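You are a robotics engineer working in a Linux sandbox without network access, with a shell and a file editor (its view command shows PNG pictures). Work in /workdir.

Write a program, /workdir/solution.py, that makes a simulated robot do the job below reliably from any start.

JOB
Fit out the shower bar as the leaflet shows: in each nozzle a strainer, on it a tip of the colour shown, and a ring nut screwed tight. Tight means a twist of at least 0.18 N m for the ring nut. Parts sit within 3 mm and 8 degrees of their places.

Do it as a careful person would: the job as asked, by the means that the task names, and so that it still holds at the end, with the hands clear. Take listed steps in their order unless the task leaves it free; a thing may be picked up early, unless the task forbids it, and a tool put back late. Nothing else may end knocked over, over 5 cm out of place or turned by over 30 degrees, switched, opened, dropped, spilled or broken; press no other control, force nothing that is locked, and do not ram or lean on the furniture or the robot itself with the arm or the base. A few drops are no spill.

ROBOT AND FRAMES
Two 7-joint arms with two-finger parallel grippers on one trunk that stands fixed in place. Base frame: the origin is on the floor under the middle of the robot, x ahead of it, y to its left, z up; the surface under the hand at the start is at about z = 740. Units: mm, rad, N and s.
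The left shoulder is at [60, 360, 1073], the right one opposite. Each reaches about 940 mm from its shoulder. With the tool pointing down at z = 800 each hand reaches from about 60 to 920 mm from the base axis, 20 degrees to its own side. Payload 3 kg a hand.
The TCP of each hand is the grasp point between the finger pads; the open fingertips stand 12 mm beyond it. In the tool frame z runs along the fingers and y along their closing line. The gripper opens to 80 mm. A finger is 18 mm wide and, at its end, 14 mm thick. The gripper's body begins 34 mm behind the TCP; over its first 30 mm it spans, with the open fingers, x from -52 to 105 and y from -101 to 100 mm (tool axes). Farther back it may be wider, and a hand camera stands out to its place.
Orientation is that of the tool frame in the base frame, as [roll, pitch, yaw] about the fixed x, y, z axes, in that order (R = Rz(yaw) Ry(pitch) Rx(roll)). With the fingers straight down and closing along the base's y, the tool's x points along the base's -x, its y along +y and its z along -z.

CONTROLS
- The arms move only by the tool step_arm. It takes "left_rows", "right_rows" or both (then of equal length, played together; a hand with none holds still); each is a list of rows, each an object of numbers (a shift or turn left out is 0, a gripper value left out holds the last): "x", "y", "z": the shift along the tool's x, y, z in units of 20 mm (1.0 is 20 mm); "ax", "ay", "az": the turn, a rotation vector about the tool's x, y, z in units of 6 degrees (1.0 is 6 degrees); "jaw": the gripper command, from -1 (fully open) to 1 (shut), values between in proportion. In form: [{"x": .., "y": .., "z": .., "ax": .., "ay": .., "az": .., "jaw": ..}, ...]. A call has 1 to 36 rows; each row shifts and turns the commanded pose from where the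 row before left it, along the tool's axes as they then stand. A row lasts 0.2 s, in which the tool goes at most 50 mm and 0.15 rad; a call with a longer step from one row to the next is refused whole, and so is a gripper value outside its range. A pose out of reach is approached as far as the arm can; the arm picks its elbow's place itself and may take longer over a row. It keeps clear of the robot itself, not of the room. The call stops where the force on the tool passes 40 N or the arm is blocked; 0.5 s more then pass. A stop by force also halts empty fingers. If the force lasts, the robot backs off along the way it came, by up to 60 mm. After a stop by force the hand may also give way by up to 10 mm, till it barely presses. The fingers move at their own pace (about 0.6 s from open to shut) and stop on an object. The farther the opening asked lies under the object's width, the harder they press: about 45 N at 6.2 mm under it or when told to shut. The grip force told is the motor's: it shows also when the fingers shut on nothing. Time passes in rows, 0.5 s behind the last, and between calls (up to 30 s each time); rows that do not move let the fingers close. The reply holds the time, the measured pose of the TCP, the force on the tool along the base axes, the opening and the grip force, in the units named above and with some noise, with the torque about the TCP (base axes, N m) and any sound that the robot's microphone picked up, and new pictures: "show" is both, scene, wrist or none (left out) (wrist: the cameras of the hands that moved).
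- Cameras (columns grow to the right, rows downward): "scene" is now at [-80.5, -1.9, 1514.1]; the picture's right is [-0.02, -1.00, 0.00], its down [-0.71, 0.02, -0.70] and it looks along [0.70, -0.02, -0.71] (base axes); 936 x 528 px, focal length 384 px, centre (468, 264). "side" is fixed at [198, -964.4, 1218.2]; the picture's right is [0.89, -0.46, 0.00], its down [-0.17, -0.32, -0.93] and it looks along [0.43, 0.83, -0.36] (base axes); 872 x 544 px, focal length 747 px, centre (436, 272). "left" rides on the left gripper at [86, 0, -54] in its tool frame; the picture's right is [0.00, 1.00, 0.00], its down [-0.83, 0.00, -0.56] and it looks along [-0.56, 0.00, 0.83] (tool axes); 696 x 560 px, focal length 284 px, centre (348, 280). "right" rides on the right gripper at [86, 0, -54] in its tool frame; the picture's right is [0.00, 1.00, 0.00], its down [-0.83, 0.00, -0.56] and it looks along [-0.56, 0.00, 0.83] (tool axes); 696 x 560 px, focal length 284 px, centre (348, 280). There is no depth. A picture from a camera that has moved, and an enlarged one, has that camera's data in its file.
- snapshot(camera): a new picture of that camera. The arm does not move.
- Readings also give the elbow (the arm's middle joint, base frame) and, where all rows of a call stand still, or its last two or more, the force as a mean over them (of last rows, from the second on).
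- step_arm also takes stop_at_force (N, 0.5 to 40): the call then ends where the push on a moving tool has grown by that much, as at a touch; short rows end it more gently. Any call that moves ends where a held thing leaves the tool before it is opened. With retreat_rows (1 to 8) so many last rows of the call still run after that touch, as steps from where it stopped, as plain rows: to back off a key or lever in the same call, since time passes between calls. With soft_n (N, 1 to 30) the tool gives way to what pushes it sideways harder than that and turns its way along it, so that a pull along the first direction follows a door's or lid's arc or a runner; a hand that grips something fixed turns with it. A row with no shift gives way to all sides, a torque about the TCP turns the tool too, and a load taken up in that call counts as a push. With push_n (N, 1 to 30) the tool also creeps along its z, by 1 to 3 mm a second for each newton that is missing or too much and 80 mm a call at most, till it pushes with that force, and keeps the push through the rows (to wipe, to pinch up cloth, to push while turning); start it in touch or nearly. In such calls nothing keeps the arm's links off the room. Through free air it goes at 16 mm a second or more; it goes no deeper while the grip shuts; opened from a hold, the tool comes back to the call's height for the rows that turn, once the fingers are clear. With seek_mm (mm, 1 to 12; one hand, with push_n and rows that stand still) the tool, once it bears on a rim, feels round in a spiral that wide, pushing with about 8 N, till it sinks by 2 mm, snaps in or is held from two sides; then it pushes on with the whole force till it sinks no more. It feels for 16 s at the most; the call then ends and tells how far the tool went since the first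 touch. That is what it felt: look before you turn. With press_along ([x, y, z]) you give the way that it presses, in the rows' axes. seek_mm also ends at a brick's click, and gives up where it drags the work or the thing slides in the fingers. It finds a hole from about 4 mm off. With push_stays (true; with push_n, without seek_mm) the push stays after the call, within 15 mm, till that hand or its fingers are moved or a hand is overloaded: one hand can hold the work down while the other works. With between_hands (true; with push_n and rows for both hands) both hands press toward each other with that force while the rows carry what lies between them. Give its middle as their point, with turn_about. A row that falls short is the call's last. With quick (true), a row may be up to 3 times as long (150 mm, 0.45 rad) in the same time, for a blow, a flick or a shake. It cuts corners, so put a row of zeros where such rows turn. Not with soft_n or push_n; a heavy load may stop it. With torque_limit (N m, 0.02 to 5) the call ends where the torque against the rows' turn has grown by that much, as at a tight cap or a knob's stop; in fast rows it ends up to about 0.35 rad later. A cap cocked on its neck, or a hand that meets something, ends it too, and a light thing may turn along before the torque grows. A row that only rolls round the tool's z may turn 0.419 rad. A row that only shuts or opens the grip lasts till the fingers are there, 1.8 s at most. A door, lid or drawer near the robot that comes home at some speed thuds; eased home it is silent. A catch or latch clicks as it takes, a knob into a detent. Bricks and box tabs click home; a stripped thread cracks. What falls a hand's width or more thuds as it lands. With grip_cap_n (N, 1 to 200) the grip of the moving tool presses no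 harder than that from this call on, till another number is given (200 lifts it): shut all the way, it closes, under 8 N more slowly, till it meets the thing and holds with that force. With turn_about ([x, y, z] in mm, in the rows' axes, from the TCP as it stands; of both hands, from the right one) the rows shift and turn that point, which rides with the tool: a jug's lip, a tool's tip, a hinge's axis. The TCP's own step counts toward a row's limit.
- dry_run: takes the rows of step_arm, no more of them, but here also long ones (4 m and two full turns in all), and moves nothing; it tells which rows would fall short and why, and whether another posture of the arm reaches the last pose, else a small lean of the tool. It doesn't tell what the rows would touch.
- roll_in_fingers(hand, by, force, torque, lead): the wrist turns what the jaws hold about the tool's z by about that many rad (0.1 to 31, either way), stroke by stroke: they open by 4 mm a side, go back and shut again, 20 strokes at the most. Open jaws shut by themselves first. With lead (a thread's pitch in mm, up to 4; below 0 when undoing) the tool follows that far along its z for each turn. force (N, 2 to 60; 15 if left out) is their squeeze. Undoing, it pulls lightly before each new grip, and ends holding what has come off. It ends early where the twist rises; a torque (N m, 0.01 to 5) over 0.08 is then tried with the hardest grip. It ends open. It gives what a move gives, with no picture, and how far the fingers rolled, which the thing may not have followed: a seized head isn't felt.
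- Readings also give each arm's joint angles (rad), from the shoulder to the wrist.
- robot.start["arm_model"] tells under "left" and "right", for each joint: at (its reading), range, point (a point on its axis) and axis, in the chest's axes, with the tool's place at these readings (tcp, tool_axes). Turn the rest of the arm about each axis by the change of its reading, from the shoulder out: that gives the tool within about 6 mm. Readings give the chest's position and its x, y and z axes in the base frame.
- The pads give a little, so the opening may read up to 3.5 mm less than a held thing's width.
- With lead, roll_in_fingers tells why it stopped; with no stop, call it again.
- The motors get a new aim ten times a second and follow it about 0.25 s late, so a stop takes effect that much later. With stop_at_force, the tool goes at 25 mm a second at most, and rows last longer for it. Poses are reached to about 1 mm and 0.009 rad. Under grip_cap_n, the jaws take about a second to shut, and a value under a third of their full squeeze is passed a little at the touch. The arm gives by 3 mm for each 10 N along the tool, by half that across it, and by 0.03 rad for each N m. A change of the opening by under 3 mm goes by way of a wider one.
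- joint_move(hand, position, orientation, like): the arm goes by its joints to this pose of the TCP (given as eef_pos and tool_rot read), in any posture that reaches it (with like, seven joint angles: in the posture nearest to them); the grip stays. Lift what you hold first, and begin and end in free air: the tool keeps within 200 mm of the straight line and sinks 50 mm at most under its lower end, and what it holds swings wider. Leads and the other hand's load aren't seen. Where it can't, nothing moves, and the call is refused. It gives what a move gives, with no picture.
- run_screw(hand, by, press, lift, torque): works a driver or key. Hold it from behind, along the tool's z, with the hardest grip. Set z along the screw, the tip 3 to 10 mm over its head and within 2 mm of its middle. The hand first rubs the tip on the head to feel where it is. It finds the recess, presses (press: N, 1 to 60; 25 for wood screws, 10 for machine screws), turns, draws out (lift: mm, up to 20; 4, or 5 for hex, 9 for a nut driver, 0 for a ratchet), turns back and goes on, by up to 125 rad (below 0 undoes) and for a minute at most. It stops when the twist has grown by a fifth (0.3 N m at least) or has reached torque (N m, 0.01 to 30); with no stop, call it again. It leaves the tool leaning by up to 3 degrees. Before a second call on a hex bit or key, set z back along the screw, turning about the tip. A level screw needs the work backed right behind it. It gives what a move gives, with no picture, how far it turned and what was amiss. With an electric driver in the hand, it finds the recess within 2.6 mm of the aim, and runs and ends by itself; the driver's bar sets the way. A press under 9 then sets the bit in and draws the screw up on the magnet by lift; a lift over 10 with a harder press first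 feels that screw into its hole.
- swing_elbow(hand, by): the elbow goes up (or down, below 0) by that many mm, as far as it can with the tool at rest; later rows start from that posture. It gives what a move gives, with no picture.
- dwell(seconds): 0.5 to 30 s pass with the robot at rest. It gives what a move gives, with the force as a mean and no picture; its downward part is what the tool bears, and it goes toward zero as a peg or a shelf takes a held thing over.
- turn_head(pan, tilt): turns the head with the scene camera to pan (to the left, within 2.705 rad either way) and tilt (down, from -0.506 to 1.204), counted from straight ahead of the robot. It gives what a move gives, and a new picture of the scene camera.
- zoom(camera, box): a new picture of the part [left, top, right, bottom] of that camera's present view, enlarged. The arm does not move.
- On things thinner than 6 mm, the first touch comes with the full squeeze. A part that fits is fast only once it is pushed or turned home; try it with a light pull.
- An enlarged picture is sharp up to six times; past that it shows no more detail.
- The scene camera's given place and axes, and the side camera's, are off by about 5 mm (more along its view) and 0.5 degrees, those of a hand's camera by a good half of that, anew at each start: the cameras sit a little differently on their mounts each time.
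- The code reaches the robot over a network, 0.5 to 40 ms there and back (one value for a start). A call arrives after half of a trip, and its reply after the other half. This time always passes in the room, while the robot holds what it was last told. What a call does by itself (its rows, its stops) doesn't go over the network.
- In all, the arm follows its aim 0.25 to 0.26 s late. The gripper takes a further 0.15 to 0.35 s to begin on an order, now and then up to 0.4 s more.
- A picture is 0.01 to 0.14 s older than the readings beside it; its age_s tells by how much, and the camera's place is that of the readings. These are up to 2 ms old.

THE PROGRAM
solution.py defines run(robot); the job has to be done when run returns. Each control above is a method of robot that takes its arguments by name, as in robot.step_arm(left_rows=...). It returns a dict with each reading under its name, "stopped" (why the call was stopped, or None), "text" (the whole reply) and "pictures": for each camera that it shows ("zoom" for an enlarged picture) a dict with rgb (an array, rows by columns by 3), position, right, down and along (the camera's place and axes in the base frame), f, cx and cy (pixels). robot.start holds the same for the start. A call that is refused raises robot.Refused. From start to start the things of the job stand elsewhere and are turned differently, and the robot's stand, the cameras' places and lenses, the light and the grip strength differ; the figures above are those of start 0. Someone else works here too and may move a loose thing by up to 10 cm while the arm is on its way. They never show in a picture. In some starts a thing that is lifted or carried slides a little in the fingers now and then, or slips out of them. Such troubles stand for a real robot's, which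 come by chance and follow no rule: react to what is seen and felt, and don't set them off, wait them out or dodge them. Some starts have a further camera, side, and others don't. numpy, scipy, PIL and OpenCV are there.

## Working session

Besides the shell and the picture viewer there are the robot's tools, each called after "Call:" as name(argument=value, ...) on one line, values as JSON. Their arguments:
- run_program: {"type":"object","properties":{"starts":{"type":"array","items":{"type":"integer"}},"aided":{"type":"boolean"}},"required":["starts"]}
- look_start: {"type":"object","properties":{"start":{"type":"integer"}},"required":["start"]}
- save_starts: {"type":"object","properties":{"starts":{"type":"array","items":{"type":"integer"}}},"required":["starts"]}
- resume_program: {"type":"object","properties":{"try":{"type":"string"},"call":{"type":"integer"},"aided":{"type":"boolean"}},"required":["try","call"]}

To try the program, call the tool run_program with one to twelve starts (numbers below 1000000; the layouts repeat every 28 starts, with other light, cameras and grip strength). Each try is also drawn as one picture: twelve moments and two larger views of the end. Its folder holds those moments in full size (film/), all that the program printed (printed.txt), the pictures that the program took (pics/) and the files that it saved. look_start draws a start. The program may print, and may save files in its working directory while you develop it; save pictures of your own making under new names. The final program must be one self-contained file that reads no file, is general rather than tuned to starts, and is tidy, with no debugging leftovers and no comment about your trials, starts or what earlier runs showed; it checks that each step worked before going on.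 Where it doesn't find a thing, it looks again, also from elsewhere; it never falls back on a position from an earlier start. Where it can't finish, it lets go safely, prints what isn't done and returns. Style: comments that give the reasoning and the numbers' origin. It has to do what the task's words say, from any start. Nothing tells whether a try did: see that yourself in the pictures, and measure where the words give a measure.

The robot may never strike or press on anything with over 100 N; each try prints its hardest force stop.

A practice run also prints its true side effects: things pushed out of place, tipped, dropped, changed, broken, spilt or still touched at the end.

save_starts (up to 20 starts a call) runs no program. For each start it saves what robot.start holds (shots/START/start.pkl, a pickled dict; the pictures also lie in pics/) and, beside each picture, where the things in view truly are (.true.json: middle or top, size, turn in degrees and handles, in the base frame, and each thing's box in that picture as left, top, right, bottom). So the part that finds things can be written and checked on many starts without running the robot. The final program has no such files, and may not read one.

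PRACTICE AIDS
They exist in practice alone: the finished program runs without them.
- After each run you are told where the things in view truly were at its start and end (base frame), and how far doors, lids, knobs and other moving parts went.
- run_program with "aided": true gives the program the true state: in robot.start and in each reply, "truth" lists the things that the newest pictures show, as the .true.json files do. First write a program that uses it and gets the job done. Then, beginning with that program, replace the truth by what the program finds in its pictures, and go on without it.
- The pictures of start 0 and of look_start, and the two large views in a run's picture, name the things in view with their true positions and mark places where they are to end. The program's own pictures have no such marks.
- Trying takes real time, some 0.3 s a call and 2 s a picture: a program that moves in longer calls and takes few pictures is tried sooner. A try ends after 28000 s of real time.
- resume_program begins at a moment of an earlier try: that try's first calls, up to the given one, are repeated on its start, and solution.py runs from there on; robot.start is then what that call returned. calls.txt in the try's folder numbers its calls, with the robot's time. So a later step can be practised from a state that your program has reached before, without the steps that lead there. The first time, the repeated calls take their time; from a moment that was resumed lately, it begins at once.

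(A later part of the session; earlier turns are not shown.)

View /workdir/runs/048_start220/film.png

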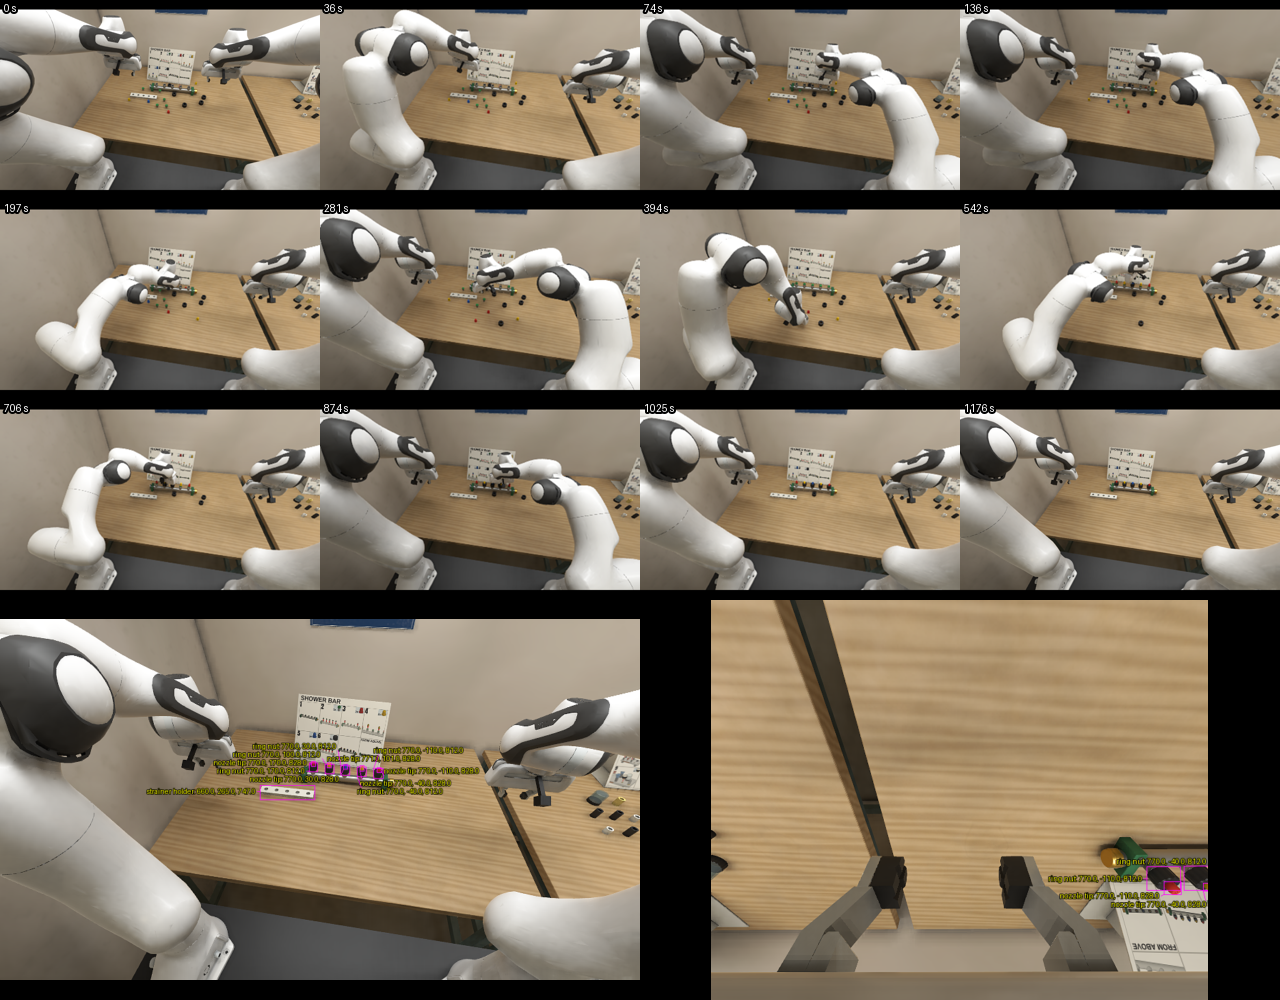

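```bash
cd /workdir && grep -n "stopped\|passes\|force" runs/048_start220/log.txt | grep -iv "stop_at_force': [0-9.]*}.*M \[[^]]*\] *$" | cut -c1-300 | head -20; echo ----; for s in 215 203; do grep -n -B14 -A14 "not between" runs/048_start$s/log.txt | grep -v "any_pose" | cut -c1-230; echo; done; grep -n "update" runs/048_start220/log.txt | cut -c1-220 | head
```

```text
135: 175.6   play 8 {'stop_at_force': 2.5} [ 488.9 -178.8  760.6] y120 l-28 err [0.6 1.1 0.5] w 15.0 g 18.6 F [0.3 0.4 0. ] M [ 0.   -0.01 -0.02] stopped in row 8 (right hand): the force on the tool changed by as much as was asked;
148: 212.5   play 8 {'stop_at_force': 2.5} [429.3 -60.3 762.5] y0 l14 err [-0.1 -0.2  0.9] w 36.0 g 18.0 F [-0.3 -0.4  0.4] M [-0.03  0.01 -0.03] stopped in row 8 (left hand): the force on the tool changed by as much as was asked; 
160: 250.2   play 8 {'stop_at_force': 2.5} [436.3 122.1 761.1] y15 l6 err [1.2 0.6 0.7] w 15.0 g 18.2 F [ 1.5 -1.1  0.9] M [0.   0.03 0.02] stopped in row 8 (right hand): the force on the tool changed by as much as was asked;
196: 327.4   play 20 {'stop_at_force': 8.0} [770.7 171.3 838.4] y-15 l-1 err [-0.3  0.2 14.2] w 21.0 g 17.5 F [-0.9 -0.7  0.6] M [-0.01 -0.01  0.01] stopped in row 11 (left hand): the force on the tool changed by as much as was asked;
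299: 536.2   play 38 {'stop_at_force': 8.0} [770.6  30.5 825.2] y-30 l0 err [-0.3  0.4 -1.4] w 36.1 g 18.1 F [ 0.   0.1 -0.7] M [ 0.05 -0.04  0.02] stopped in row 2 (left hand): the force on the tool changed by as much as was asked; 
312: 599.7   play 35 {'torque_limit': 0.14} [770.3  31.3 821.2] y-103 l0 err [ 1.  -0.9  0.5] w 35.1 g 13.9 F [ 1.4 -0.1 -0.1] M [-0.01  0.06 -0.07] stopped in row 23 (left hand): the torque grew by the amount asked; the commanded pos
346: 724.4   play 35 {'torque_limit': 0.14} [770.2 101.1 821.1] y-91 l-0 err [ 0.1 -0.1  4.4] w 35.4 g 15.0 F [-0.4  1.2 -1. ] M [ 0.07  0.13 -0.05] stopped in row 23 (left hand): the torque grew by the amount asked; the commanded pos
381: 849.0   play 35 {'torque_limit': 0.14} [769.9 -38.8 820.6] y45 l-0 err [-1.6 -0.   1.9] w 36.5 g 14.3 F [0.7 0.8 0.4] M [0.   0.04 0.  ] stopped in row 22 (right hand): the torque grew by the amount asked; the commanded po
417: 981.3   play 35 {'torque_limit': 0.14} [ 770.  -109.6  820.4] y55 l-0 err [-1.6 -0.8  2.7] w 35.1 g 13.9 F [-0.6  0.8 -0.7] M [ 0.   -0.04 -0.1 ] stopped in row 21 (right hand): the torque grew by the amount asked; the commanded po
451:1133.9   play 35 {'torque_limit': 0.14} [770.  171.5 822.7] y-81 l-0 err [-1.   0.3  2. ] w 35.3 g 13.7 F [-1.7  1.8 -0.3] M [-0.03  0.03 -0.02] stopped in row 21 (left hand): the torque grew by the amount asked; the commanded pos
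459:1161.1   play 1 {'grip_cap_n': 200} [770.3 171.3 821.6] y-116 l-0 err [0.3 0.1 0.5] w 39.5 g 0.1 F [ 0.7  0.2 -0.6] M [-0.01 -0.02  0.  ] stopped in row 1 (left hand): the force on the tool passed its limit at 40 N (the rea
----
92- 129.0   play 1 {'grip_cap_n': 20} [810.5 -65.6 763.6] y0 l5 err [-0.6 -0.   1.1] w 15.2 g 18.1 F [ 0.2 -0.5 -0.8] M [0.02 0.   0.  ] 
93- 129.0   #53 fetch yellow [815.6 -65.5 739.7] t0.5 d [4.37 0.11 0.08] s 0.03 
94- 130.4  put_down
95- 135.4   route r [459.6 -60.2 789. ] y0 l5 err [ 0.8 -0.1 -0.3] q [ 0.7  0.4 -0.1  2.4 -0.1  0.2  0.7] elb 7 wall 950
96- 135.4   #54 check_grip yellow [460.9 -59.5 765.3] t0.0 d [0.22 0.28 0.33] s 0.65 
97- 138.0   play 6 {'stop_at_force': 4} [459.1 -60.5 771. ] y0 l5 err [-0.3  0.   0.4] w 15.2 g 18.6 F [0.1 0.3 0.2] M [ 0.01 -0.03  0.01] 
98- 140.1   play 8 {'stop_at_force': 2.5} [459.8 -60.  763.6] y0 l5 err [0.4 0.5 1. ] w 15.2 g 18.6 F [ 0.1  0.4 -0.9] M [-0.03 -0.02  0.02] 
99- 140.1   let_go
100- 142.6  fetch Move(16.0 left blue [811.3  25.2 740.2] t0.5 pick [816.1  25.3 763. ] y-0 l13 op 30 put None noz None drag None)
101- 154.2   route r [ 530. -480.  980.] y0 l0 err [-1.1  1.3  0.9] q [ 0.2 -0.1 -0.5  2.4 -0.   0.8 -0.2] elb -10 wall 1105
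102- 159.2   route l [816.1  25.3 865.7] y-0 l13 err [-1.5 -2.4 -2.5] q [ 0.3  1.1  0.2  0.9 -0.3  0.9  0.6] elb 17 wall 480
103- 160.8   #55 fetch blue [803.6  26.4 740.2] t0.5 d [-7.73  1.19 -0.  ] s 0.06 
104- 179.7   play 1 {'grip_cap_n': 6} [816.5  24.9 763.3] y0 l13 err [1.3 0.6 0.4] w 0.0 g 0.0 F [-0.2 -0.1 -0.2] M [-0.01 -0.05  0.  ] 
105- 180.5   play 1 {'grip_cap_n': 20} [816.5  24.9 763.3] y0 l13 err [1.3 0.6 0.4] w 0.0 g 0.0 F [-0.4  0.2  0.1] M [ 0.   -0.01  0.01] 
106: 181.6  PRINT the blue tip is not between the fingers
107- 181.6  free_hands
108- 181.6  examine blue [811.3  25.2 740.2] t0.5
109- 188.0   route l [770.2  43.6 866.2] y-69 l-7 err [0.6 0.8 0.2] q [ 0.3  1.1  0.3  0.8 -0.4  1.3 -0.7] elb 19 wall 479
110- 192.2   route l [770.2  43.6 866.2] y21 l-7 err [ 1.3  0.1 -0.2] q [ 0.3  1.1  0.3  0.8 -0.2  1.3  0.8] elb 16 wall 468
111- 192.2   #56 examine blue [810.3  20.3 742.6] t2.2 d [-0.98 -4.91  2.37] s 0.00 

85- 112.6  fetch Move(9.4 left green [739.9  15.1 739.6] t0.4 pick [735.   15.  772.6] y0 l5 op 30 put None noz None drag None)
86- 125.1   route r [ 530. -480.  980.] y0 l0 err [-1.   0.4  0.8] q [ 0.1 -0.1 -0.3  2.4 -0.   0.8 -0.2] elb -5 wall 998
87- 131.9   route l [735.   15.  864.7] y0 l5 err [-2.2 -0.7  4.2] q [ 0.3  0.9  0.2  1.3 -0.3  0.9  0.6] elb 29 wall 368
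88- 133.4   #46 fetch green [737.4  20.7 739.6] t0.4 d [-2.48  5.57 -0.  ] s 0.02 
89- 139.9   play 1 {'grip_cap_n': 20} [734.6  14.5 771.8] y-0 l5 err [-0.4 -0.5 -0.7] w 0.1 g 0.1 F [-0.5  0.1  0.1] M [ 0.    0.02 -0.01] 
90: 141.0  PRINT the strainer is not between the fingers
91- 141.0  free_hands
92- 141.0  examine green [739.9  15.1 739.6] t0.4
93- 148.1   route l [739.9  14.9 867.6] y-72 l-7 err [ 0.4 -0.  -1.9] q [ 0.3  1.1  0.4  1.  -0.4  1.3 -0.6] elb 35 wall 374
94- 152.1   route l [739.9  14.9 867.6] y18 l-7 err [ 1.3 -0.  -0.7] q [ 0.3  1.   0.2  1.  -0.1  1.2  0.8] elb 21 wall 373
95- 152.1   #47 examine green [741.7  16.9 736.6] t1.4 d [ 1.88  1.77 -2.97] s 0.01 

19:  56.2  update + green[734. 136.]/4 green[632.  85.]/3 green[566.  58.]/3 green[562. 132.]/3 red[835. -36.]/4 red[521.  36.]/3 yellow[ 903. -185.]/5 blue[606. 200.]/14 black[835.  60.]/22 black[ 720. -241.]/4 black[71
20:  56.2  update + green[738. 288.]/4 yellow[601. 375.]/3 -
253: 444.4   update + black[ 687. -230.]/20 -
```

```bash
cd /workdir && python3 -c "
import cv2,numpy as np
a=[cv2.imread('runs/048_start220/f%03d.jpg'%n) for n in (61,62)]
cv2.imwrite('tmp/m.png',np.hstack(a))"; grep -n -A12 " drag " runs/048_start*/log.txt | grep -v any_pose | grep "drag Move\|examine\|play" | cut -c1-260 | head -40
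```

```text
runs/048_start200/log.txt-87- 137.8   play 1 {'grip_cap_n': 20} [ 731.8 -187.8  772.2] y180 l0 err [ 0.   0.7 -0.8] w 20.9 g 17.8 F [ 0.3 -0.1  0.2] M [ 0.02 -0.02  0.01] 
runs/048_start200/log.txt-92- 146.9   play 6 {'stop_at_force': 4} [ 636.7 -149.4  780.5] y180 l-1 err [-0.6  0.6  1. ] w 20.9 g 18.5 F [-0.5 -0.6 -0.2] M [ 0.   -0.04 -0.02] 
runs/048_start200/log.txt-93- 149.1   play 8 {'stop_at_force': 2.5} [ 636.7 -151.   772.4] y180 l-1 err [-0.6 -1.   0.9] w 20.9 g 18.2 F [-0.5 -0.7  0.1] M [ 0.02 -0.01  0.01] 
runs/048_start200/log.txt-98- 165.3   play 1 {'grip_cap_n': 20} [735.4 -35.  761. ] y180 l-7 err [ 0.2 -0.9  0.8] w 15.1 g 20.2 F [ 0.   0.4 -0.4] M [-0.02 -0.01  0.  ] 
runs/048_start200/log.txt-103- 174.5   play 6 {'stop_at_force': 4} [490.3 120.1 768.4] y180 l-7 err [-0.7  0.   0.5] w 15.1 g 21.0 F [ 0.2 -1.2  0.2] M [ 0.03 -0.02 -0.02] 
runs/048_start200/log.txt-104- 176.6   play 8 {'stop_at_force': 2.5} [490.4 119.2 760.8] y180 l-7 err [-0.6 -0.9  0.9] w 15.1 g 20.1 F [0.1 0.3 2.2] M [0.01 0.   0.  ] 
runs/048_start200/log.txt-110- 194.0   play 1 {'grip_cap_n': 20} [ 939.5 -317.   763.7] y186 l-43 err [-0.1 -0.1 -0. ] w 35.7 g 18.6 F [ 0.2 -0.3 -0.3] M [ 0.01 -0.01  0.01] 
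runs/048_start200/log.txt-115- 208.0   play 6 {'stop_at_force': 4} [423.9   3.  771.4] y150 l-44 err [-0.7 -0.2  0.8] w 35.7 g 18.3 F [ 0.1  0.  -1. ] M [ 0.01  0.01 -0.04] 
runs/048_start200/log.txt-116- 210.4   play 8 {'stop_at_force': 2.5} [424.1   3.1 763.3] y150 l-44 err [-0.5 -0.1  0.7] w 35.7 g 18.3 F [0.9 0.8 0.8] M [-0.02  0.02 -0.03] stopped in row 8 (right hand): the force on the tool changed by as much as was asked;
runs/048_start200/log.txt-121- 227.7   play 1 {'grip_cap_n': 20} [ 640.9 -150.8  773.6] y15 l0 err [ 0.4 -0.3  0.6] w 20.8 g 18.7 F [-0.6  0.7 -0.1] M [ 0.02  0.02 -0.02] 
runs/048_start200/log.txt-127- 238.2   play 20 {'stop_at_force': 8.0} [ 768.9 -209.6  824.7] y15 l-1 err [-0.1  0.  -0.2] w 20.8 g 18.4 F [-0.6 -1.   0.4] M [0.   0.01 0.  ] 
runs/048_start200/log.txt-133- 250.8   play 1 {'grip_cap_n': 20} [674.9 -15.9 773.3] y30 l0 err [-1.4 -0.5  0.3] w 20.9 g 18.5 F [ 0.2 -0.3 -0.6] M [-0.01  0.02 -0.03] 
runs/048_start200/log.txt-139- 261.2   play 20 {'stop_at_force': 8.0} [ 769.  -139.9  824.9] y15 l-1 err [-0.  -0.4 -0.1] w 20.9 g 18.4 F [-0.4  0.4  0.5] M [-0.02 -0.02 -0.03] 
runs/048_start200/log.txt-146- 281.5   play 1 {'grip_cap_n': 20} [555.3 244.1 773.3] y-15 l0 err [-0.1 -0.  -0.7] w 20.9 g 17.9 F [0.1 0.4 0.1] M [ 0.03 -0.01  0.  ] 
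runs/048_start200/log.txt-152- 294.4   play 20 {'stop_at_force': 8.0} [768.9  70.6 825.8] y-15 l-1 err [-0.9  0.6 -1. ] w 20.9 g 18.2 F [ 0.1 -1.2  1.3] M [-0.02  0.    0.  ] 
runs/048_start200/log.txt-158- 307.0   play 1 {'grip_cap_n': 20} [598.8 239.5 773.2] y-15 l0 err [-1.2  0.5  0.2] w 20.9 g 17.8 F [-0.6 -0.8  0.1] M [-0.01 -0.01  0.01] 
runs/048_start200/log.txt-164- 321.6   play 20 {'stop_at_force': 8.0} [769.3   0.3 823. ] y-30 l-1 err [-0.6 -0.  -1.9] w 20.9 g 17.8 F [-0.1 -0.5  0. ] M [ 0.02  0.   -0.03] 
runs/048_start200/log.txt-170- 336.3   play 1 {'grip_cap_n': 20} [804.4 170.7 773.5] y30 l14 err [-0.7 -0.2  0.5] w 20.9 g 18.0 F [0.5 0.6 0. ] M [ 0.01 -0.01  0.  ] 
runs/048_start200/log.txt-176- 352.8   play 21 {'stop_at_force': 8.0} [768.2 -69.6 826.3] y-30 l14 err [ 0.8 -0.4  1.7] w 20.9 g 17.8 F [-0.2  0.2 -0.6] M [-0.02 -0.01  0.  ] 
runs/048_start200/log.txt-182- 368.2   play 1 {'grip_cap_n': 20} [ 518.1 -176.3  760.2] y-45 l-0 err [-1.7 -1.1  0.2] w 15.0 g 19.7 F [0.  0.2 0. ] M [ 0.    0.02 -0.04] 
runs/048_start200/log.txt-188- 377.2   play 7 {'stop_at_force': 8.0} [767.9  70.1 838.2] y-15 l-1 err [-1.2 -0.2 -0.2] w 14.9 g 19.9 F [-0.6 -0.1  0.4] M [-0.03 -0.01 -0.01] 
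runs/048_start200/log.txt-195- 396.4   play 1 {'grip_cap_n': 20} [ 540.4 -425.1  759.7] y-15 l0 err [ 0.8 -0.5 -1.3] w 15.0 g 20.5 F [ 0.3  0.1 -0.8] M [ 0.   -0.06  0.  ] 
runs/048_start200/log.txt-201- 407.1   play 8 {'stop_at_force': 8.0} [ 768.8 -210.3  838. ] y15 l-1 err [ 1.1 -0.4  0.1] w 15.0 g 20.1 F [0.4 1.2 0.6] M [ 0.   -0.04  0.04] 
runs/048_start200/log.txt-207- 422.3   play 1 {'grip_cap_n': 20} [490.3 119.6 759.5] y45 l0 err [-0.3  0.2 -0.5] w 15.2 g 20.5 F [ 0.1  0.6 -0.6] M [0.02 0.01 0.01] 
runs/048_start200/log.txt-213- 431.2   play 6 {'stop_at_force': 8.0} [ 768.6 -140.4  838.6] y15 l-1 err [-0.7 -0.9  0.3] w 15.2 g 20.5 F [-0.4 -0.3  0.2] M [-0.01 -0.03 -0.02] 
runs/048_start200/log.txt-220- 450.5   play 1 {'grip_cap_n': 20} [755.7 276.7 760. ] y-0 l-0 err [-0.6  0.5 -1. ] w 14.8 g 19.0 F [-0.7  0.4  0.9] M [-0.01  0.01  0.  ] 
runs/048_start200/log.txt-226- 462.8   play 8 {'stop_at_force': 8.0} [769.2   0.4 837.6] y-30 l-0 err [-0.1  0.3 -1.5] w 14.8 g 19.6 F [0.3 1.  0.5] M [-0.02 -0.02 -0.03] 
runs/048_start200/log.txt-233- 482.7   play 1 {'grip_cap_n': 20} [545.1 -23.5 759.6] y30 l0 err [ 0.8 -0.1 -0.4] w 15.2 g 20.3 F [ 0.   0.1 -0.2] M [-0.02  0.01 -0.01] 
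runs/048_start200/log.txt-239- 491.3   play 7 {'stop_at_force': 8.0} [769.  -69.9 836.6] y15 l-0 err [-0.3  0.8 -0.8] w 15.2 g 20.7 F [-0.7  0.2  0.2] M [-0.03  0.03 -0.02] 
runs/048_start200/log.txt-246- 506.8   play 1 {'grip_cap_n': 20} [ 544.5 -247.7  761.1] y15 l-0 err [-0.1  0.5 -0.9] w 36.3 g 18.2 F [ 0.4 -0.3 -0.2] M [-0.02 -0.04  0.01] 
runs/048_start200/log.txt-252- 525.6   play 39 {'stop_at_force': 8.0} [769.  -69.6 824.2] y15 l0 err [-1.1  0.  -0. ] w 36.5 g 19.0 F [-1.9 -0.9 -0.8] M [0.03 0.03 0.01] 
runs/048_start200/log.txt-279- 639.4   play 1 {'grip_cap_n': 20} [ 653.9 -513.5  761.2] y-15 l-0 err [ 0.2  1.  -0.8] w 36.0 g 18.6 F [-0.3  0.2  0.7] M [ 0.03 -0.04 -0.01] 
runs/048_start200/log.txt-282- 642.8   play 14 {} [ 678.3 -451.7  875. ] y-12 l-1 err [ -91.4 -241.3  -14.4] w 0.0 g 0.1 F [0.6 1.7 0.4] M [-0.16  0.03  0.  ] stopped in row 8 (right hand): the held thing left the tool; the commanded pose is no
runs/048_start200/log.txt-293- 662.8   play 1 {'grip_cap_n': 20} [ 640.8 -280.6  761.9] y15 l0 err [ 0.6  1.2 -0.1] w 36.0 g 18.0 F [-0.6  0.2 -0.1] M [-0.02  0.02  0.  ] 
runs/048_start200/log.txt-299- 680.1   play 38 {'stop_at_force': 8.0} [ 768.2 -139.7  825.1] y15 l0 err [ 0.   0.3 -0.9] w 36.0 g 18.3 F [-1.1  2.4 -0.1] M [ 0.03  0.03 -0.01] 
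runs/048_start200/log.txt-326- 784.6   play 1 {'grip_cap_n': 20} [ 748.1 -353.   762. ] y30 l-0 err [-0.4  0.2 -0. ] w 35.9 g 18.3 F [ 0.1 -0.4 -1. ] M [-0.01 -0.02  0.02] 
runs/048_start200/log.txt-332- 799.2   play 39 {'stop_at_force': 8.0} [ 769.2 -209.9  825.2] y-0 l0 err [ 0.1 -0.1 -0.2] w 35.5 g 17.8 F [-2.1 -0.6  2. ] M [ 0.01  0.03 -0.02] 
runs/048_start200/log.txt-392-1005.0   play 1 {'grip_cap_n': 20} [431.   -0.1 761.7] y-45 l-0 err [ 0.2  1.1 -0.3] w 35.8 g 18.7 F [0.3 0.9 0. ] M [-0.05  0.    0.02] 
runs/048_start200/log.txt-398-1021.7   play 39 {'stop_at_force': 8.0} [769.2   0.2 824.6] y-30 l1 err [ 0.5  1.  -0.3] w 36.0 g 18.4 F [-0.7  2.1  0.9] M [0.03 0.02 0.  ] 
runs/048_start200/log.txt-454-1206.6   play 1 {'grip_cap_n': 20} [603.8  10.3 761.5] y-30 l0 err [-0.4  0.  -0.5] w 35.2 g 18.2 F [-0.3  0.1  0.7] M [-0.01 -0.03 -0.02] 
```

View /workdir/tmp/m.png

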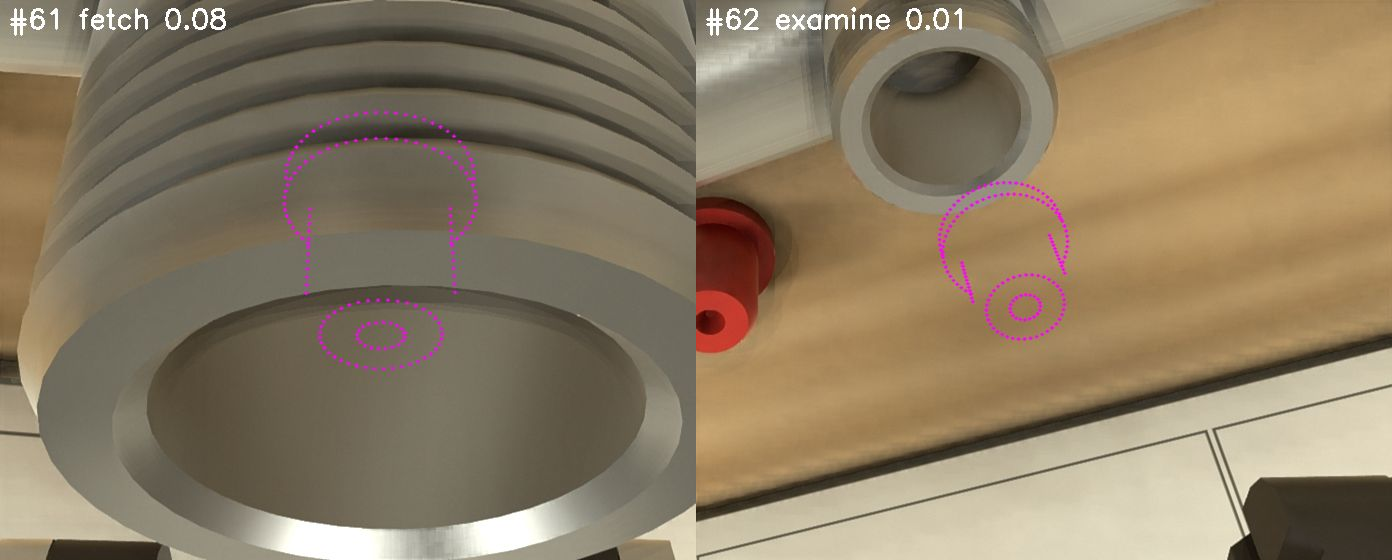

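```bash
cd /workdir && sed -n 445,475p runs/048_start220/log.txt | cut -c1-420; echo; grep -n -A9 "[0-9]  *drag Move" runs/048_start*/log.txt | grep -v any_pose | cut -c1-230 | head -60
```

```text
1080.0   play 8 {'stop_at_force': 8} [770.6 170.8 824.6] y80 l-0 err [ 0.6 -0.4 -0.5] w 48.8 g 0.0 F [-0.2  0.5 -0.1] M [-0.02 -0.07  0.02] 
1086.0   play 1 {'grip_cap_n': 15} [770.2 171.2 824.9] y80 l0 err [ 1.2 -1.  -0.2] w 36.1 g 15.1 F [ 2.7  0.1 -0.5] M [ 0.01  0.   -0.02] 
1093.5   play 35 {'torque_limit': 0.14} [769.3 171.1 823.5] y-200 l-0 err [ 0.3 -1.1 -0.1] w 36.1 g 14.4 F [ 2.6 -1.8  0.1] M [-0.03 -0.02 -0.01] 
1108.1   play 1 {'grip_cap_n': 15} [770.1 170.8 823.4] y80 l0 err [ 0.1  0.6 -1.2] w 35.3 g 13.5 F [ 0.3 -0.3 -1. ] M [0.01 0.02 0.01] 
1115.7   play 35 {'torque_limit': 0.14} [770.  170.7 822.1] y-200 l-0 err [ 0.   0.5 -0.9] w 35.3 g 14.1 F [ 2.8 -0.2  0.3] M [ 0.    0.01 -0.02] 
1129.1   play 1 {'grip_cap_n': 15} [770.2 171.4 822.9] y80 l-0 err [-0.8  0.2  0.9] w 36.3 g 14.1 F [-0.6  0.2  0.8] M [ 0.02 -0.01  0.01] 
1133.9   play 35 {'torque_limit': 0.14} [770.  171.5 822.7] y-81 l-0 err [-1.   0.3  2. ] w 35.3 g 13.7 F [-1.7  1.8 -0.3] M [-0.03  0.03 -0.02] stopped in row 21 (left hand): the torque grew by the amount asked; the commanded pos
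1137.8   play 1 {'grip_cap_n': 35} [769.9 171.6 821.9] y-81 l-0 err [-0.1  0.4  0.8] w 34.9 g 36.7 F [0.2 0.  0.2] M [ 0.01  0.01 -0.02] 
1153.7   #198 look black [770.2 171.  798.5] t0.1 d [-0.62  0.32 -0.58] s 0.39 
1155.1   #199 look black [770.3 170.9 798.7] t0.1 d [-0.52  0.2   0.21] s 0.38 
1156.5   #200 look black [770.3 170.9 798.7] t0.1 d [-0.52  0.19 -0.06] s 0.39 
1158.0   #201 look black [770.3 171.  798.6] t0.2 d [-0.5   0.31 -0.03] s 0.39 
1159.5   #202 look black [770.4 171.  798.8] t0.2 d [-0.43  0.29  0.11] s 0.39 
1159.5   TWISTS g 37.1 ?:0.03 ?:0.02 ?:0.03 ?:0.03 ?:0.03 ?:0.07 ?:0.13 ?:0.10 ?:0.11 ?:0.17 ?:0.19 ?:0.19 ?:0.28 ?:0.51(12.50) ?:0.43(11.25) ?:0.51(9.75) ?:0.58(8.50) ?:0.73(6.50)
1161.1   play 1 {'grip_cap_n': 200} [770.3 171.3 821.6] y-116 l-0 err [0.3 0.1 0.5] w 39.5 g 0.1 F [ 0.7  0.2 -0.6] M [-0.01 -0.02  0.  ] stopped in row 1 (left hand): the force on the tool passed its limit at 40 N (the rea
1171.4   route l [770.  171.2 855.7] y80 l0 err [-0.3  0.6  0.7] q [ 0.6  0.9 -0.5  1.4  0.5  1.   1.4] elb -64 wall 495
1171.4   #203 look black [770.2 170.5 799. ] t0.7 d [-0.59 -0.2   0.27] s 0.47 
1171.4   RIBS 3 true err z 799.0
1171.4  stand_back
1171.4   free_hands
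1176.0   route l [530. 480. 980.] y0 l0 err [ 1.2  0.9 -1.3] q [ 0.4 -0.1 -0.7  2.4 -0.1  0.8 -0.2] elb 13 wall 331
1176.0  PRINT The shower bar is fitted out.
1176.0  real 1641 cpu 62

runs/048_start210/log.txt:129: 223.6  drag Move(5.8 left yellow [792.8  58.1 740.1] t0.1 pick [805.5  58.2 774.6] y0 l4 op 0 put None noz None drag [22.77 87.07  0.  ])
runs/048_start210/log.txt-130- 237.1   play 10 {} [588.5  60.2 864.4] y-122 l0 err [-1.   1.6  0.1] w 0.0 g 24.4 F [ 0.8 -0.3 -0.3] M [-0.01 -0.02  0.  ] 
runs/048_start210/log.txt-131- 239.8   play 11 {} [730.2  57.3 863.5] y-43 l2 err [ 0.9 -1.  -1. ] w 0.0 g 24.7 F [ 0.3 -1.3  0.9] M [ 0.    0.02 -0.01] 
runs/048_start210/log.txt-132- 242.0   play 8 {} [806.   58.2 864.3] y0 l3 err [ 0.5  0.  -0.2] w 0.0 g 23.8 F [0.7 0.4 0.2] M [0.02 0.01 0.  ] 
runs/048_start210/log.txt-133- 242.0   route l [805.5  58.2 864.5] y0 l4 err [ 0.5  0.  -0.2] q [ 0.5  1.1 -0.2  0.8  0.2  1.1  0.3] elb -15 wall 493
runs/048_start210/log.txt-134- 242.7   play 1 {'grip_cap_n': 20} [806.   58.3 864.3] y0 l3 err [ 0.5  0.1 -0.2] w 0.0 g 23.7 F [-0.5 -0.5  0.8] M [0.01 0.   0.02] 
runs/048_start210/log.txt-135- 270.3   examine yellow [818.3 145.  740.1] t0.1
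runs/048_start210/log.txt-136- 275.7    route l [803.9 149.1 856.1] y-61 l-7 err [-1.7  1.  -0.7] q [ 0.3  1.1 -0.1  0.9 -0.   1.2 -0.8] elb -5 wall 456
runs/048_start210/log.txt-137- 280.6    route l [803.9 149.1 856.1] y29 l-7 err [-0.1 -0.  -0.4] q [ 0.3  1.1 -0.2  0.9  0.3  1.3  0.7] elb -14 wall 452
runs/048_start210/log.txt-138- 280.6    #59 examine yellow [816.9 144.9 740.2] t0.2 d [-1.32 -0.04  0.09] s 0.73 
--
runs/048_start215/log.txt:142: 229.7  drag Move(7.3 right blue [855.  -10.9 739.5] t0.0 pick [853.4 -11.  777.2] y0 l32 op 0 put None noz None drag [-25.97 -15.02   0.  ])
runs/048_start215/log.txt-143- 243.0   play 14 {} [ 657.5 -100.8  867. ] y42 l-0 err [-0.9  0.   0.1] w 0.0 g 17.5 F [ 0.3  0.2 -0.4] M [ 0.01 -0.04  0.02] 
runs/048_start215/log.txt-144- 246.3   play 14 {} [853.8 -11.1 865.4] y0 l31 err [ 0.4 -0.2 -1.5] w 0.0 g 17.9 F [-0.3 -0.8 -0.3] M [ 0.04 -0.02  0.05] 
runs/048_start215/log.txt-145- 246.3   route r [853.4 -11.  866.9] y0 l32 err [ 0.4 -0.2 -1.5] q [ 0.7  1.2 -0.4  1.   0.2  0.5  0.5] elb 30 wall 908
runs/048_start215/log.txt-146- 247.1   play 1 {'grip_cap_n': 20} [853.8 -11.1 865.5] y0 l31 err [ 0.4 -0.2 -1.4] w 0.0 g 17.2 F [-0.4 -0.2 -0.4] M [-0.01  0.02  0.04] 
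runs/048_start215/log.txt-147- 255.4   play 1 {'stop_at_force': 5} [852.8 -10.5 777.2] y0 l31 err [-0.6  0.4  1. ] w 0.0 g 17.2 F [-0.4 -0.6  1.2] M [ 0.01  0.02 -0.01] stopped in row 1 (right hand): the force on the tool changed 
runs/048_start215/log.txt-148- 266.0   examine blue [829.4 -24.8 739.5] t0.0
runs/048_start215/log.txt-149- 269.4    route r [760.6 -54.8 875.5] y-21 l-7 err [-0.8 -1.2 -0.2] q [ 0.5  1.  -0.3  1.   0.3  1.3  0.6] elb 25 wall 940
runs/048_start215/log.txt-150- 273.5    route r [760.6 -54.8 875.5] y69 l-7 err [-0.2 -0.1 -1.8] q [ 0.5  1.  -0.1  1.  -0.   1.2 -0.8] elb 4 wall 946
runs/048_start215/log.txt-151- 273.5    #77 examine blue [831.4 -24.1 740. ] t1.9 d [2.04 0.74 0.44] s 0.60 
--
runs/048_start219/log.txt:88: 164.4  drag Move(8.1 right red [803.2  -0.2 740.3] t1.4 pick [813.3 -10.  775.9] y0 l14 op 0 put None noz None drag [ 15.56 -57.95   0.  ])
runs/048_start219/log.txt-89- 181.1   play 12 {} [813.1  -9.8 863.5] y0 l14 err [-0.2  0.2 -2.3] w 0.0 g 22.3 F [-0.1  0.8  0.4] M [-0.02 -0.04  0.02] 
runs/048_start219/log.txt-90- 181.1   route r [813.3 -10.  865.8] y0 l14 err [-0.2  0.2 -2.3] q [ 0.5  1.1 -0.1  0.9 -0.   0.9  0.5] elb 4 wall 832
runs/048_start219/log.txt-91- 181.8   play 1 {'grip_cap_n': 20} [813.   -9.6 863.7] y0 l14 err [-0.3  0.4 -2.1] w 0.0 g 23.2 F [ 0.   0.4 -0.6] M [0.03 0.02 0.04] 
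runs/048_start219/log.txt-92- 205.4   examine red [818.8 -57.1 740.3] t1.4
runs/048_start219/log.txt-93- 209.1    route r [776.9 -73.6 866.3] y-23 l-7 err [ 0.7 -0.8  0.1] q [ 0.4  1.1 -0.1  0.9  0.2  1.3  0.7] elb 7 wall 860
runs/048_start219/log.txt-94- 213.2    route r [776.9 -73.6 866.3] y67 l-7 err [-0.4 -0.2 -1.2] q [ 0.4  1.1  0.1  0.9 -0.2  1.3 -0.7] elb -4 wall 856
runs/048_start219/log.txt-95- 213.2    #39 examine red [818.9 -58.7 739.4] t0.1 d [ 0.09 -1.6  -0.93] s 0.68 
--
runs/048_start23/log.txt:63: 156.9  drag Move(7.7 right red [805.1   0.5 738.4] t0.4 pick [815.2  -9.5 775.9] y0 l14 op 0 put None noz None drag [ 15.6  -57.94   0.  ])
runs/048_start23/log.txt-64- 173.9   play 12 {} [815.3 -10.2 867.5] y0 l14 err [ 0.1 -0.8  1.7] w 0.3 g 20.5 F [ 0.9 -0.2  0.4] M [0.03 0.03 0.04] 
runs/048_start23/log.txt-65- 173.9   route r [815.2  -9.5 865.8] y0 l14 err [ 0.1 -0.8  1.7] q [ 0.5  1.1 -0.1  0.9 -0.1  0.9  0.5] elb 1 wall 836
runs/048_start23/log.txt-66- 174.6   play 1 {'grip_cap_n': 20} [815.2 -10.1 867.6] y0 l14 err [-0.  -0.7  1.8] w 0.3 g 20.0 F [ 0.8 -0.4  0.3] M [ 0.01 -0.01 -0.01] 
runs/048_start23/log.txt-67- 190.4   examine red [805.1   0.5 738.4] t0.4
runs/048_start23/log.txt-68- 196.3    route r [ 530. -480.  980.] y0 l0 err [-1.4  2.3  1.6] q [-0.  -0.1 -0.2  2.4 -0.   0.8 -0.2] elb -4 wall 996
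runs/048_start23/log.txt-69- 201.0    route l [751.   26.6 869.4] y-71 l-7 err [-0.8  1.   1.4] q [ 0.3  1.   0.3  1.  -0.4  1.3 -0.6] elb 28 wall 375
runs/048_start23/log.txt-70- 205.1    route l [751.   26.6 869.4] y19 l-7 err [-1.1  0.5 -0. ] q [ 0.4  1.   0.1  1.  -0.   1.2  0.8] elb 13 wall 375
runs/048_start23/log.txt-71- 205.1    #16 examine red [800.2   2.7 742.2] t0.6 d [-4.87  2.21  3.78] s 0.24 
runs/048_start23/log.txt-72- 213.3    route l [778.   13.6 859.4] y-126 l-7 err [-0.3 -0.4  0.8] q [ 0.3  1.1  0.3  0.8 -0.5  1.2 -1.6] elb 26 wall 382
--
runs/048_start23/log.txt:94: 218.0  drag Move(11.3 left red [801.7   1.2 739.8] t0.5 pick [811.9   1.3 775.9] y0 l14 op 0 put None noz None drag [ 30.91 115.95   0.  ])
runs/048_start23/log.txt-95- 238.6   play 7 {} [811.1   1.6 865.7] y-0 l14 err [-0.8  0.3 -0.1] w 0.0 g 21.0 F [ 0.2  0.4 -0.2] M [0.   0.01 0.02] 
runs/048_start23/log.txt-96- 238.6   route l [811.9   1.3 865.8] y0 l14 err [-0.8  0.3 -0.1] q [ 0.4  1.1  0.1  0.9 -0.2  0.9  0.6] elb 10 wall 393
runs/048_start23/log.txt-97- 239.3   play 1 {'grip_cap_n': 20} [811.1   1.6 865.8] y-0 l14 err [-0.8  0.3 -0. ] w 0.0 g 20.7 F [-0.7 -0.7 -0.6] M [ 0.01  0.   -0.02] 
runs/048_start23/log.txt-98- 249.1   play 1 {'stop_at_force': 5} [812.    1.4 776. ] y-0 l14 err [0.1 0.1 3. ] w 0.0 g 20.6 F [-0.6  0.8  0.8] M [ 0.02 -0.01 -0.01] stopped in row 1 (left hand): the force on the tool changed by as
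runs/048_start23/log.txt-99- 269.0   examine red [830.4 116.2 739.8] t0.5
runs/048_start23/log.txt-100- 274.4    route l [801.8 125.4 860.8] y-63 l-7 err [ 1.   1.1 -0.5] q [ 0.2  1.2  0.2  0.8 -0.3  1.3 -0.7] elb 17 wall 344
runs/048_start23/log.txt-101- 279.9    route l [801.8 125.4 860.8] y27 l-7 err [ 0.5 -0.   0.7] q [ 0.2  1.1  0.1  0.8 -0.   1.3  0.8] elb 7 wall 342
runs/048_start23/log.txt-102- 279.9    #36 examine red [830.1 116.4 739.7] t0.0 d [-0.39  0.18 -0.15] s 0.57 
```

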